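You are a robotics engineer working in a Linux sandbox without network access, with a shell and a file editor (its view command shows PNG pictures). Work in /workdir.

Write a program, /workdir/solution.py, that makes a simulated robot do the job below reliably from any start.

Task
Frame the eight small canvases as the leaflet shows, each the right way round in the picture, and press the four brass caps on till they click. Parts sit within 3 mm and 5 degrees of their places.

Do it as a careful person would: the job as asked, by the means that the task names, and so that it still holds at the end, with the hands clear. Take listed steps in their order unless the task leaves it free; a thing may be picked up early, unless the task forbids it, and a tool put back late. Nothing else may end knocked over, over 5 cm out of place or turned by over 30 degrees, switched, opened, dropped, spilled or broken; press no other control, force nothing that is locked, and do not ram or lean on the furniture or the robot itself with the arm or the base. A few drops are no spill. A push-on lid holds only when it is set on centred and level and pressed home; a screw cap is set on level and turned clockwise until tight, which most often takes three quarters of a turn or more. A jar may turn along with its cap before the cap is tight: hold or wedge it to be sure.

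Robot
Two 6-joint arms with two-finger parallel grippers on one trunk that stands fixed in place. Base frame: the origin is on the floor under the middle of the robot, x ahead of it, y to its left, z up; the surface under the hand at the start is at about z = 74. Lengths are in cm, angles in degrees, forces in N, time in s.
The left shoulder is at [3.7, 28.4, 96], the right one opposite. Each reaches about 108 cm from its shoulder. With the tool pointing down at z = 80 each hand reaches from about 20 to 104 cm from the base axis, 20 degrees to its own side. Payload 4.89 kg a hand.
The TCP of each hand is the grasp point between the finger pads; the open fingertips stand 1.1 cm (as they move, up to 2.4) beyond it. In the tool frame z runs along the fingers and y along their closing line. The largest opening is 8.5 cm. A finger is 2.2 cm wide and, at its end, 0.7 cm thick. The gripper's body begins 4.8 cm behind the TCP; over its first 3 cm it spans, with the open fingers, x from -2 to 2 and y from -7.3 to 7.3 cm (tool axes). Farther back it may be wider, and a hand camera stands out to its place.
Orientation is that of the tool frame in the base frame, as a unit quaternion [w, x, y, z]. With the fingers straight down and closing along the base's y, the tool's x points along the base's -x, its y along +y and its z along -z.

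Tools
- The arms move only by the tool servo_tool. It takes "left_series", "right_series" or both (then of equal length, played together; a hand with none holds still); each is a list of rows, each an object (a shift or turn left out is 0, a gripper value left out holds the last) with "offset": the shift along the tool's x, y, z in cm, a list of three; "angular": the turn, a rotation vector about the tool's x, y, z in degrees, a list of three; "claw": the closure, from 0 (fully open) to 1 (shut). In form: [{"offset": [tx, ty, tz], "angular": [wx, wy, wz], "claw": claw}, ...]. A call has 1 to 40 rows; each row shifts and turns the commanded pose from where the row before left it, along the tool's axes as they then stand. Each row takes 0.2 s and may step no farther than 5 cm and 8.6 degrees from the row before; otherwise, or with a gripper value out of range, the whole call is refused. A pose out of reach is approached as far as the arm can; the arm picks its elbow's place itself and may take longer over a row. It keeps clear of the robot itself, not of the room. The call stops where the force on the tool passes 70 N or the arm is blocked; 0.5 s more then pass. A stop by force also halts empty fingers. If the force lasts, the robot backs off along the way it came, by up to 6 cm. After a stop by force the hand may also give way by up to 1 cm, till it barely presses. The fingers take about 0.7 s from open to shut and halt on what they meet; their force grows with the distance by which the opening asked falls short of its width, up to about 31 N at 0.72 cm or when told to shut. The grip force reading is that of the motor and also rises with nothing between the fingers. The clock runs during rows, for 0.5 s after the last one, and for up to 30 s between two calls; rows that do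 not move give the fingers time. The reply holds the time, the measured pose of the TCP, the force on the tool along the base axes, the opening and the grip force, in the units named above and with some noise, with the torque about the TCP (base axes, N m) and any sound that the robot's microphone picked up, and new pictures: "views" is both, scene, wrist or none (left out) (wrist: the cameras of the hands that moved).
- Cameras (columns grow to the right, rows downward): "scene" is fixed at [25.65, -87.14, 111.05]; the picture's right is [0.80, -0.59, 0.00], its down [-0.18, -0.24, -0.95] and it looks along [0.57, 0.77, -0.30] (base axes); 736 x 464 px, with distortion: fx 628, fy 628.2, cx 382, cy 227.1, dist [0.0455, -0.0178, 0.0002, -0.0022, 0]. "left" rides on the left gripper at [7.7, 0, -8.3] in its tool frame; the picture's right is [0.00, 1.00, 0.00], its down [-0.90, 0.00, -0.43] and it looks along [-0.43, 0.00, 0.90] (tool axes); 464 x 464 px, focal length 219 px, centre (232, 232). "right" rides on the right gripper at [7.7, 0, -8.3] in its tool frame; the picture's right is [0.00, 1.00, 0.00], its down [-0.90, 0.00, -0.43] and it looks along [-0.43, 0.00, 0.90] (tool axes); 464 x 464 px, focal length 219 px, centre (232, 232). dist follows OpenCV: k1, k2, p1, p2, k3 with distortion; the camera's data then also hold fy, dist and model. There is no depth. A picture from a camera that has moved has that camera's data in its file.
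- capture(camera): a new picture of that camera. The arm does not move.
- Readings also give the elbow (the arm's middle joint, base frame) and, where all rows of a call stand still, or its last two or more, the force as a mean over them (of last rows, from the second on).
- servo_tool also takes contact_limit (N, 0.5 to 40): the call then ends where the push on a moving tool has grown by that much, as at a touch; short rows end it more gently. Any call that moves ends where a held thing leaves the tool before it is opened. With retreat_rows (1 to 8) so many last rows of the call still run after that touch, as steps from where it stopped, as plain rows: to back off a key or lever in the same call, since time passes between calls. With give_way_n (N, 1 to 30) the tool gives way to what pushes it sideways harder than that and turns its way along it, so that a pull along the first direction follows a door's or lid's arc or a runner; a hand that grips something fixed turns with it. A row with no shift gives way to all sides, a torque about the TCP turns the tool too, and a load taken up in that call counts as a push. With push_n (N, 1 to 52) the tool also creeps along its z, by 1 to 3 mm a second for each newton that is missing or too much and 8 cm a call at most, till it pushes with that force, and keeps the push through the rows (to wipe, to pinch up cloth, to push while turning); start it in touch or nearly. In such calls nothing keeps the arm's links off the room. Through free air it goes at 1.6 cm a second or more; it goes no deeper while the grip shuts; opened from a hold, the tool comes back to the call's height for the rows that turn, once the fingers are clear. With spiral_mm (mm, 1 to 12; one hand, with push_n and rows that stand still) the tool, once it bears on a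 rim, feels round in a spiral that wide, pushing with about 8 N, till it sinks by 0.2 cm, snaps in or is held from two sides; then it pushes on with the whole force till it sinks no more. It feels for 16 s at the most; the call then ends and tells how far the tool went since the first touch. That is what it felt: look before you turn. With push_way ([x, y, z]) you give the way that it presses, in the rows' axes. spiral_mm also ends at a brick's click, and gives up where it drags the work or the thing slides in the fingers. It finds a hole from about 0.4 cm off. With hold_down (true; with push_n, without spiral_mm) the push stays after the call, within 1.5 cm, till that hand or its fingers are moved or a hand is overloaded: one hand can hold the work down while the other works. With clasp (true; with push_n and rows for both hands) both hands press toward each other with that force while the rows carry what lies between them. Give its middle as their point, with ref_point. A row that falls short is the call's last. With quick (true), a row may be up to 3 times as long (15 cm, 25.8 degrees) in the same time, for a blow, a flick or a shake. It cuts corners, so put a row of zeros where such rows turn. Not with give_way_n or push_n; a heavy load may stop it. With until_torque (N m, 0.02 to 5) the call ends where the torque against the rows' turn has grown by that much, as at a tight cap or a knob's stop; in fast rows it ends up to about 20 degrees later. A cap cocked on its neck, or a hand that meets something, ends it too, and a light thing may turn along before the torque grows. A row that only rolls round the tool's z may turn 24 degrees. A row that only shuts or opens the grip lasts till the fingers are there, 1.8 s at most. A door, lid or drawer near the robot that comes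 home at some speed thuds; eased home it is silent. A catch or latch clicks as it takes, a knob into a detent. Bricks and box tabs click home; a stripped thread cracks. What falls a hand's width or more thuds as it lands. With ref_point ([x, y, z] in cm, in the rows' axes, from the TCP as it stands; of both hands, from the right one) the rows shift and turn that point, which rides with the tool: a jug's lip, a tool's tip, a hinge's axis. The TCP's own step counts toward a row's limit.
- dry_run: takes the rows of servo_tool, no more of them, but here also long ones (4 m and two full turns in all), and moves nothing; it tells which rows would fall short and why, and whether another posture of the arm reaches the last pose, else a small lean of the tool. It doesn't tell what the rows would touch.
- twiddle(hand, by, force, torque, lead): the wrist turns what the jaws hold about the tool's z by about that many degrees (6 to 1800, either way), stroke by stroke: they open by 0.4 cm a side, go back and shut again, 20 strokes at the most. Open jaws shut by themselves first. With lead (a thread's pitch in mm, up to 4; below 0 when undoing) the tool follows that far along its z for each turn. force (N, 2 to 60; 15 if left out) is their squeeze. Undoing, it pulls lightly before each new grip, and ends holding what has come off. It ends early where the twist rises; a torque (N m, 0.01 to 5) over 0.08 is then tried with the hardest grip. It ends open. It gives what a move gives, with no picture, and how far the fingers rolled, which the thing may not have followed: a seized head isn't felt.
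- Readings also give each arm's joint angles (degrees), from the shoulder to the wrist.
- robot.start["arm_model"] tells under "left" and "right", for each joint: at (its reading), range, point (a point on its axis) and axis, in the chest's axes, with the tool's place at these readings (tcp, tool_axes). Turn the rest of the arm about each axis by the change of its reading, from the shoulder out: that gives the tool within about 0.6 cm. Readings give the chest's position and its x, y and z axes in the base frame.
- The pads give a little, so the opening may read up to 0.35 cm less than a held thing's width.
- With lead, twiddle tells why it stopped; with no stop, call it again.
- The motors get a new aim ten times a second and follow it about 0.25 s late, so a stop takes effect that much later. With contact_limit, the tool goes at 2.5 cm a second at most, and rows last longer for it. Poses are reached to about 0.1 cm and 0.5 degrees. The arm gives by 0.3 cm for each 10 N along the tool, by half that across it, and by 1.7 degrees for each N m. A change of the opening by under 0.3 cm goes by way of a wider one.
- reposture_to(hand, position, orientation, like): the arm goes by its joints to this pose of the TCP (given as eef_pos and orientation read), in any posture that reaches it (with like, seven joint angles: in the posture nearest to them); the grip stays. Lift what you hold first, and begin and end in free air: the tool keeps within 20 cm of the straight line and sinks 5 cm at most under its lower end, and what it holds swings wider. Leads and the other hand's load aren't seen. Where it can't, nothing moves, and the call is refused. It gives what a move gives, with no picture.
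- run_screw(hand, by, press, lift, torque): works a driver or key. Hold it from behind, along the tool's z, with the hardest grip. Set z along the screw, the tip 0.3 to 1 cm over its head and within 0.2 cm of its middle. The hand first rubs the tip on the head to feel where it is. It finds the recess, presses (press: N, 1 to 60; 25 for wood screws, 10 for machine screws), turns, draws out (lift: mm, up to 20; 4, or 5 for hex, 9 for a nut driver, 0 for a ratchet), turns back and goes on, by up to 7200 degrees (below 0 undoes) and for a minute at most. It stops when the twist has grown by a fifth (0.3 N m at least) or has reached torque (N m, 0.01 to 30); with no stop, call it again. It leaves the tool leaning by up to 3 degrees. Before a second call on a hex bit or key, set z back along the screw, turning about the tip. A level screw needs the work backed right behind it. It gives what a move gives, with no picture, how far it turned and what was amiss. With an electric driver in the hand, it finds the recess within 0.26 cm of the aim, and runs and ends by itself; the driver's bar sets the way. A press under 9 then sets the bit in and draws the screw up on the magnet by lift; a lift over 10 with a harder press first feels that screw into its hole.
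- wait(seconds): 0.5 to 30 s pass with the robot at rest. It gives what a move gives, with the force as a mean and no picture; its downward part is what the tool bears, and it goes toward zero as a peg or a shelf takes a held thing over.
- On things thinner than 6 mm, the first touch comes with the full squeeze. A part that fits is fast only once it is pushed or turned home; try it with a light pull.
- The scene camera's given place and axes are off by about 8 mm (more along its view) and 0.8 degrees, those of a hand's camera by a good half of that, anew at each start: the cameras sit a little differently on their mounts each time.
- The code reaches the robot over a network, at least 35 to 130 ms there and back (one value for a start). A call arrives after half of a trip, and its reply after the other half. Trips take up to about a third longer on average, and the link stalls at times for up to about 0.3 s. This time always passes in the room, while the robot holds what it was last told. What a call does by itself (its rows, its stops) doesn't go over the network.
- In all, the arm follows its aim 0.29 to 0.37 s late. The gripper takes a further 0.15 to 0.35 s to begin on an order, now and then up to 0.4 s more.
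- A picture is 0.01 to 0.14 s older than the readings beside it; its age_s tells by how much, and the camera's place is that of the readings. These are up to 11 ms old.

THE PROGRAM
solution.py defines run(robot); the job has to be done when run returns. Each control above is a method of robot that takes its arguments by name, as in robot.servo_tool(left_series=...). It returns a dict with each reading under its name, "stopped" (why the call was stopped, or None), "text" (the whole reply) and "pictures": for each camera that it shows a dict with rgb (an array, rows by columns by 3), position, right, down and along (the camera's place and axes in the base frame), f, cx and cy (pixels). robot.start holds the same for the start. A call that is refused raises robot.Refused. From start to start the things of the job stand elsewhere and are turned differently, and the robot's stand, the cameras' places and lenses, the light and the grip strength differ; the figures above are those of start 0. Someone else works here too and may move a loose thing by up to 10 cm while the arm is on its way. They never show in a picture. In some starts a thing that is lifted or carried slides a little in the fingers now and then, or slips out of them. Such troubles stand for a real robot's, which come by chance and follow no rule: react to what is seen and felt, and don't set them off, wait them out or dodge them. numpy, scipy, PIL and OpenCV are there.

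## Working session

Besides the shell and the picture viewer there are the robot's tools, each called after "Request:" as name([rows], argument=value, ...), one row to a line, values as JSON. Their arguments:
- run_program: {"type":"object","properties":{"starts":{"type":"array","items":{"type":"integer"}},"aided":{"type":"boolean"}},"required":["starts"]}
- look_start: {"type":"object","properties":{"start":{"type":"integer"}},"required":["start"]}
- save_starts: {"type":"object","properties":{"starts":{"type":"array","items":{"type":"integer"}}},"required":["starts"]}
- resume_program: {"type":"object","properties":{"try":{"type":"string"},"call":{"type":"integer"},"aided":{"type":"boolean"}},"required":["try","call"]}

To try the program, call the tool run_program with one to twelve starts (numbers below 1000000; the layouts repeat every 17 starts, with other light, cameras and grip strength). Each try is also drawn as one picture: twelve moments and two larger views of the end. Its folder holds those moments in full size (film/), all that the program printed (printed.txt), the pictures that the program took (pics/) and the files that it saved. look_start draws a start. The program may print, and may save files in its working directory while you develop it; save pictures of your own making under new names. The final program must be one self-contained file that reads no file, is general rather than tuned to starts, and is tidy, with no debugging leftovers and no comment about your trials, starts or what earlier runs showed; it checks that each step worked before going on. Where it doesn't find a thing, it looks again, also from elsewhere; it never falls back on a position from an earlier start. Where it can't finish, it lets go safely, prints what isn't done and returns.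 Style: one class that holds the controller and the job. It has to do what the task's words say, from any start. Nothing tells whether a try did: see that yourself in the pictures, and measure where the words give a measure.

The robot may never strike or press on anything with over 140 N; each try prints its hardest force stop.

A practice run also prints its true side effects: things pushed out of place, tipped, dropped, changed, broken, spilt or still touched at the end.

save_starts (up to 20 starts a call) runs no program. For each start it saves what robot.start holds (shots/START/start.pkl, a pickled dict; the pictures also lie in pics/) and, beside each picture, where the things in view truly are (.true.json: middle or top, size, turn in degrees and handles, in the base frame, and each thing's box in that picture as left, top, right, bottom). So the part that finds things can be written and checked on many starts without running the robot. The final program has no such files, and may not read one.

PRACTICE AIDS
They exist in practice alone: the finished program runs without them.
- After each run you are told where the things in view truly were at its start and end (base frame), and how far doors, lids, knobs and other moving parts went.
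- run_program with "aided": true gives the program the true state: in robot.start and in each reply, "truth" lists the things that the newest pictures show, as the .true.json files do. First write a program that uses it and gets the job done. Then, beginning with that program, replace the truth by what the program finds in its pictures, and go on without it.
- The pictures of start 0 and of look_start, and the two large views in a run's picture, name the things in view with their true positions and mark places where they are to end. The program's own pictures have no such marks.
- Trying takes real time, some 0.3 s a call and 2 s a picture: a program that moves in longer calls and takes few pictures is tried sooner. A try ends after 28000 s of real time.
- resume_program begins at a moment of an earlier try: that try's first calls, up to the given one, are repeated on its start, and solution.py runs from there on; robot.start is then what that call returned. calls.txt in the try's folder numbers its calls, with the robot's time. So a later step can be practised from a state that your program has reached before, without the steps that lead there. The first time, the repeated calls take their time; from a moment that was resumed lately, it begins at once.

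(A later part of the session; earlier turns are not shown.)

```bash
cd /workdir; awk '$1>=425 && $1<=560' runs/023_start18/log.txt | cut -c1-230 | head -70
```

```text
 428 #178     fit  long rail v67 r0 sup 0.96 n 69 d [.02 -.01 .09 0 0 -.09]
 428 #178     fit  long rail v67 r0 sup 0.98 n 70 d [.04 -.01 .05 0 .45 -.11]
 446 #192   servo c5 left 1.39 err [.20 -.02 -1.37 -.15 .12 -.03] F [.10 .50 -1.60] T [0 .03 -.02] gap 1.99 TOUCH
 446 #192   rail False 3.41:0.05/-0.6 3.35:-0.10/0.4 3.12:-0.01/-1.7 2.95:-0.08/0.2 2.87:-0.10/0.0
 450 #194     fit  long rail v68 r0 sup 0.99 n 69 d [.02 .01 -.02 0 .37 .07]
 450 #194     fit  board v68 r0 sup 1.00 n 57 d [.08 -.02 0 0 0 0]
 462 #202   servo c5 left 0.64 err [.04 -.05 -.64 .07 -.14 .02] F [.80 -.50 .20] T [.01 -.04 .03] gap 1.99 TOUCH
 462 #203   rail True 3.46:0.06/-0.9 3.35:0.10/0.3 3.11:0.04/-1.8 3.02:-0.04/0.9 2.90:0.08/-1.5
 462 #203 let go (-0.01 10.62 1.21 y179.98 t0.0)
 467 #206 released long rail (78.94 -18.30 75.21 y-1.50 t0.0) TRUE [78.9, -18.3] z75.1 y-2.0 t0 board (79.20 -7.68 74.00 y178.52 t0.0)
 467 #206 ===== long rail
 467 #206 plan long rail (87.55 -29.62 74.00 y177.02 t0.0) right (0, 0, 0) place (0.00 -10.55 1.06 y0.00 t0.0) spot None 0.3s
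 476 #211   servo  err [0 0 0 0 0 0] F [.02 .30 .21] T [-.01 .13 -.02] gap 2.0
 482 #214     fit  long rail v72 r0 sup 1.00 n 69 d [-.02 .04 .30 0 0 -.27]
 482 #214     fit  long rail v72 r0 sup 1.00 n 84 d [-.03 .02 -.15 0 -2.70 -.20]
 482 #214   GAUGE [-.02 .04 .30 0 0 -.27] (79.60 6.30 79.44 y178.40 t0.1) TRUE [79.6, 6.3] z78.2 y-2.0 t3
 484 #215   servo left 0.00 err [0 .20 0 -.58 -.34 -1.28] F [.90 3.60 .50] T [.19 -.10 .85] gap 2.06
 485 #216   servo left 0.09 err [-.04 .20 -.09 -.47 -.46 -1.05] F [-.50 3.50 .40] T [.14 -.22 .70] gap 2.06
 493 #223   rail False 3.49:-0.20/0.3
 496 #225     fit  long rail v73 r0 sup 1.00 n 61 d [-.01 -.03 -.06 0 -.77 .54]
 496 #225     fit  long rail v73 r0 sup 1.00 n 57 d [-.04 -.01 .04 0 -.84 .47]
 496 #225   GAUGE [-.01 -.03 -.06 0 -.77 .54] (79.59 6.25 79.04 y178.27 t1.0) TRUE [79.6, 6.3] z77.5 y-2.0 t3
 496 #225     fit  board v73 r0 sup 0.58 n 51 d [-.16 .06 0 0 0 -.09]
 496 #225     fit  board v73 r0 sup 1.00 n 55 d [-.09 .31 0 0 0 -1.24]
 507 #234   rail False 3.51:-0.22/0.2
 510 #236     fit  long rail v74 r0 sup 0.80 n 70 d [-.02 -.01 0 0 -.06 .07]
 510 #236     fit  long rail v74 r0 sup 0.97 n 69 d [-.03 -.03 -.26 0 -1.46 .13]
 510 #236   GAUGE [-.03 -.03 -.26 0 -1.46 .13] (80.02 5.82 78.75 y176.58 t1.8) TRUE [80.0, 5.8] z77.7 y-3.0 t3
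 510 #236     fit  board v74 r0 sup 0.42 n 43 d [-.13 .06 0 0 0 -.07]
 510 #236     fit  board v74 r0 sup 1.00 n 56 d [-.11 .50 0 0 0 -1.70]
 511 #237   servo left 0.04 err [.08 -.13 -.04 .29 .27 1.06] F [1.20 -.70 -1.10] T [.02 .06 .06] gap 1.99
 517 #242   rail False 3.53:-0.21/0.2
 530 #252   rail False 3.50:-0.03/-0.8 3.33:0.23/0.7
 533 #254     fit  long rail v76 r0 sup 1.00 n 84 d [.01 .02 -.18 0 -.87 -.35]
 539 #259   rail False 3.54:-0.40/2.0
 540 #260 TROUBLE RuntimeError('it would not go home')
 546 #263     fit  long rail v77 r0 sup 1.00 n 84 d [0 0 -.17 0 -.76 .09]
 550 #265   servo c2.5 left 0.81 err [-.05 0 -.81 .23 -.49 -.32] F [-1.00 -.50 .70] T [.03 -.15 -.01] gap 1.99 TOUCH
 550 #265 let go (-6.08 18.00 0.26 y4.84 t0.0)
 555 #268 released long rail (84.05 -26.99 74.26 y-179.69 t0.0) TRUE [84.0, -27.0] z74.0 y0.0 t0 board (79.41 -8.56 74.00 y175.47 t0.0)
 555 #268 ===== long rail
 555 #268 SEARCH long rail (84.00 -27.00 74.00 y180.00 t0.0) TRUE [84.0, -27.0] z74.0 y0.0 t0
```

```bash
cd /workdir; awk '$1>=520 && $1<=570' runs/023_start8/log.txt | cut -c1-260 | head -40; grep -h "  rail " runs/02[23]_start*/log.txt | cut -c1-250 | grep -c True;  grep "  rail False" runs/02[23]_start*/log.txt | cut -c1-220
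```

```text
 525 #250   servo  err [0 0 0 0 0 0] F [-.08 .09 .28] T [.07 -.03 0] gap 2.05
 532 #253     fit  short rail v74 r0 sup 0.95 n 111 d [.01 .01 -.04 0 .98 -.02]
 532 #253     fit  board v74 r0 sup 0.85 n 57 d [.07 -.01 0 0 0 .08]
 538 #259   rail False 2.34:-0.02/-0.6 2.20:0.01/-0.1 2.11:0.04/2.1 2.10:0.13/5.0
 542 #261     fit  short rail v75 r0 sup 0.90 n 111 d [0 0 -.02 0 .57 .02]
 542 #261     fit  short rail v75 r0 sup 0.96 n 111 d [0 0 -.06 0 .97 .03]
 542 #261     fit  board v75 r0 sup 0.85 n 82 d [0 -.03 0 0 0 -.02]
 548 #267   rail False 2.26:-0.01/-1.5 2.17:0.04/0.2 2.12:0.18/1.1 2.09:0.34/3.2
 551 #269     fit  short rail v76 r0 sup 0.94 n 113 d [-.01 0 -.05 0 .53 .02]
 551 #269     fit  board v76 r0 sup 0.83 n 62 d [.01 .01 0 0 0 .01]
 556 #274   rail False 2.36:-0.01/-0.4 2.21:0.07/1.0 2.11:0.24/2.5
 560 #276     fit  short rail v77 r0 sup 0.94 n 113 d [-.01 0 -.05 0 .48 .01]
49
runs/022_start6/log.txt: 440 #195   rail False 3.38:0.06/-0.9 3.26:0.03/0.5 3.10:0.08/-1.4 3.00:0.03/-1.3 2.92:-0.04/-0.5
runs/022_start6/log.txt: 519 #247   rail False 2.36:0.23/1.4
runs/023_start18/log.txt: 446 #192   rail False 3.41:0.05/-0.6 3.35:-0.10/0.4 3.12:-0.01/-1.7 2.95:-0.08/0.2 2.87:-0.10/0.0
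runs/023_start18/log.txt: 493 #223   rail False 3.49:-0.20/0.3
runs/023_start18/log.txt: 507 #234   rail False 3.51:-0.22/0.2
runs/023_start18/log.txt: 517 #242   rail False 3.53:-0.21/0.2
runs/023_start18/log.txt: 530 #252   rail False 3.50:-0.03/-0.8 3.33:0.23/0.7
runs/023_start18/log.txt: 539 #259   rail False 3.54:-0.40/2.0
runs/023_start21/log.txt: 546 #257   rail False 2.41:-0.18/1.1 2.36:-0.27/4.7
runs/023_start8/log.txt: 538 #259   rail False 2.34:-0.02/-0.6 2.20:0.01/-0.1 2.11:0.04/2.1 2.10:0.13/5.0
runs/023_start8/log.txt: 548 #267   rail False 2.26:-0.01/-1.5 2.17:0.04/0.2 2.12:0.18/1.1 2.09:0.34/3.2
runs/023_start8/log.txt: 556 #274   rail False 2.36:-0.01/-0.4 2.21:0.07/1.0 2.11:0.24/2.5
```

```bash
cd /workdir/dev; cat show.py t_br.py t_pin2.py; ls ../runs | tail -30; du -sh ../runs; df -h /workdir | tail -1; python show.py 1.4 023s21:92,108 023s8:74,75
```

```text
from off import *
ims=[];lab=[]
sc=int(sys.argv[1])
for a in sys.argv[2:]:
    run,ids=a.split(':')
    for i in ids.split(','):
        v=rview(run,int(i)); ims.append(draw(v,v.objs,sc,False)[:370*sc]); lab.append(run+':'+i)
sheet(ims,min(len(ims),4//sc),'/workdir/v/a.png',1,lab)
from off import *
def P(T): return '(%.2f %.2f %.2f y%.2f t%.1f)'%(*T[:3,3],yaw_of(T),tilt_of(T))
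import glob
def state(run,n): 
    f=Framer.__new__(Framer); vars(f).update(pickle.load(open('/workdir/runs/%s/state_%d.pkl'%(run.replace('s','_start'),n),'rb')))
    for t in [f.board]+f.parts:
        if not hasattr(t,'face'): t.face=None
    return f
if __name__=='__main__':
  run='016s4'
  ns=sorted(int(p.split('_')[-1][:-4]) for p in glob.glob('/workdir/runs/016_start4/state_*.pkl')); print(ns)
  calls=[rview(run,i).call for i in range(30,62)]; print(list(zip(range(30,62),calls)))
  for n in ns:
    f=state(run,n)
    for p in f.parts[:8]:
        if p.troubles==1 and p.place is None:
            ids=[i for i,c in zip(range(30,62),calls) if c>n][:3]; V=[rview(run,i) for i in ids]
            x,y=p.pose[:2,3]; t=time.time()
            G=f.guesses(p,V,((x-16,x+16),(y-16,y+16)),LEVELS); print(p.name,ids,[P(g) for g in G[:3]],time.time()-t)
            for g in [p.pose]+G[:5]:
                r=fit_model(p,g,V,[],FALLEN['canvas'],(12,10,6,3,2),brush_terms); print('   ',P(r.pose),round(r.support,2),r.seen)
            print([ (t['centre'],t['yaw']) for t in V[0].truth if p.name in t['name']])
from off import *
import glob
def new_pin(r=0.275,top=PIN_TOP-BOARD[2]-2.33):
    pts=np.concatenate([ring(a,0,0,z,16) for a,z in((r,0.1),(r,top-0.12),(r-0.12,top))])
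    p=new_thing('pin','cap',(.55,.55,1),[(pts,'steel')]); return p
ims=[];lab=[]
for d in sorted(glob.glob('/workdir/runs/01[56]_start*')):
    run=d.split('/')[-1].replace('_start','s')
    for f in sorted(glob.glob(d+'/views/*.pkl')):
        i=int(f[-7:-4])
        if i<70 or i>125: continue
        v=rview(run,i)
        if not v.hp or v.hp.kind!='cap' or v.hp.pose[2,3]<78: continue
        b=v.objs[0]; fb=fit_model(b,b.pose,[v],[v.hp],2*STEADY,(5,4,3,2,2)); b.pose=fb.pose
        st=min((b.pose@flat(x,y,3.39) for x,y in PINS),key=lambda p:np.linalg.norm((p-v.hp.pose)[:2,3]))
        px=project(v,carried(st,[(0,0,.5)]))[0][0]
        if not(20<px[0]<440 and 20<px[1]<400): print(run,i,'out'); continue
        x,y=px.astype(int); im=u8(v.image[y-18:y+18,x-18:x+18]); im=cv2.resize(im,None,fx=6,fy=6,interpolation=cv2.INTER_CUBIC)
        p=new_pin(); hull=cv2.convexHull(np.int32((project(v,carried(st,p.solids[0][0]))[0]-(x-18,y-18)+.5)*6))
        cv2.polylines(im,[hull],True,(0,255,0),1); ims.append(im); lab.append('%s:%d %.2f'%(run,i,fb.support))
sheet(ims,7,'/workdir/v/a.png',1,lab)
016_start5
016_start6
016_start7
017_start3
017_start8
018_start11
018_start12
018_start4
018_start7
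018_start9
019_start3
019_start8
020_start13
020_start14
021_start15
021_start3
022_start13
022_start15
022_start16
022_start2
022_start6
022_start9
023_start14
023_start16
023_start18
023_start21
023_start22
023_start24
023_start3
023_start8
6.7G	../runs
/dev/vda        252G  8.1G   74G  10% /Traceback (most recent call last):
  File "/workdir/dev/show.py", line 3, in <module>
    sc=int(sys.argv[1])
ValueError: invalid literal for int() with base 10: '1.4'
```

View /workdir/v/a.png

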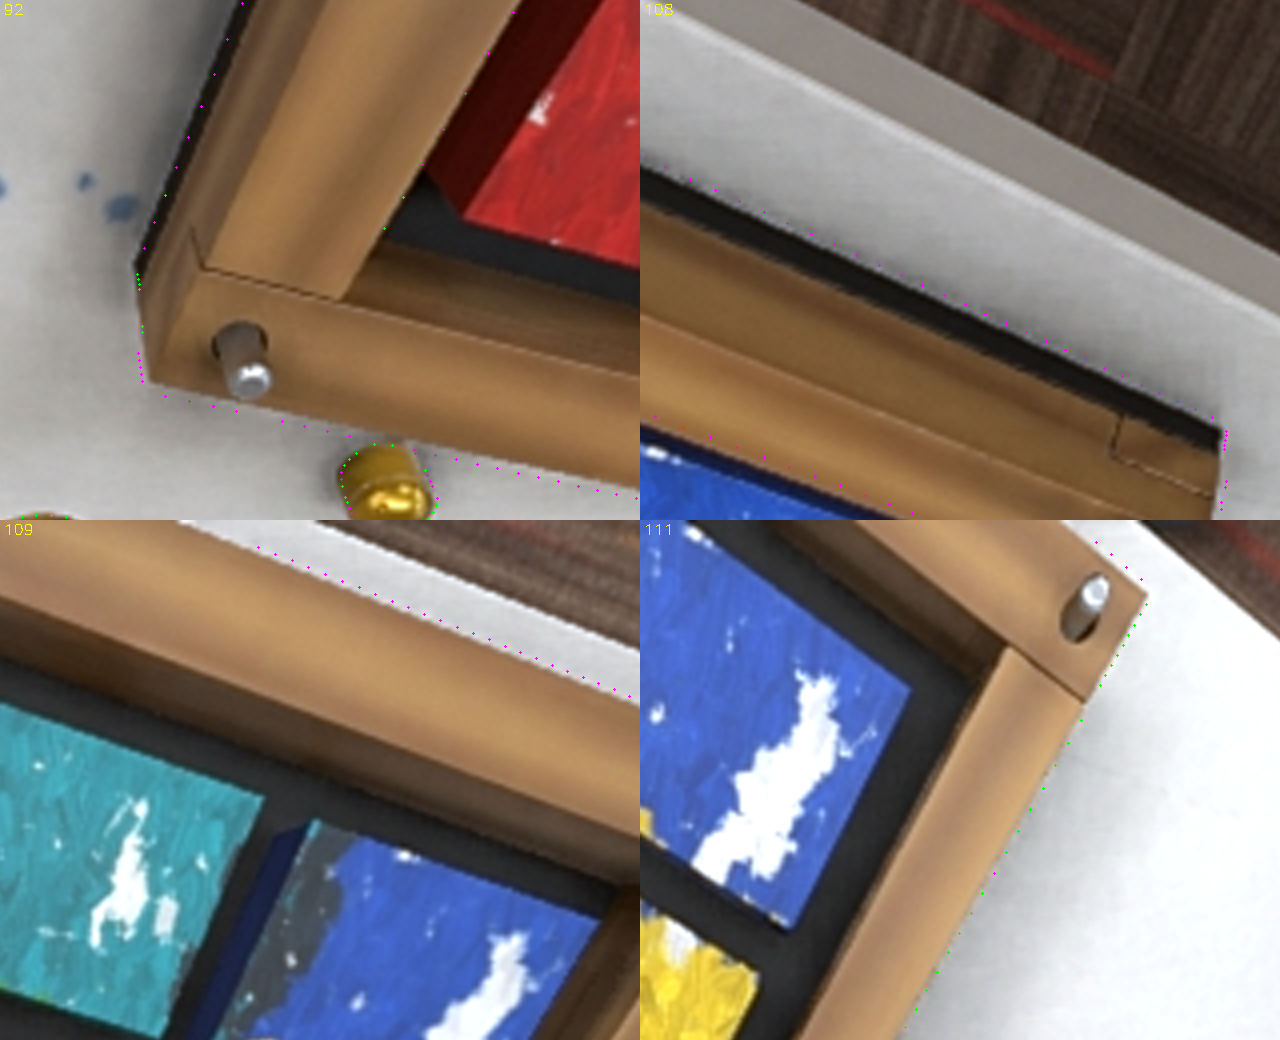

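```bash
cd /workdir/dev; python show.py 1 023s21:92,100,108,109 023s8:74,75,80,90 023s18:72,73,100,104
```

```text
(no output)
```

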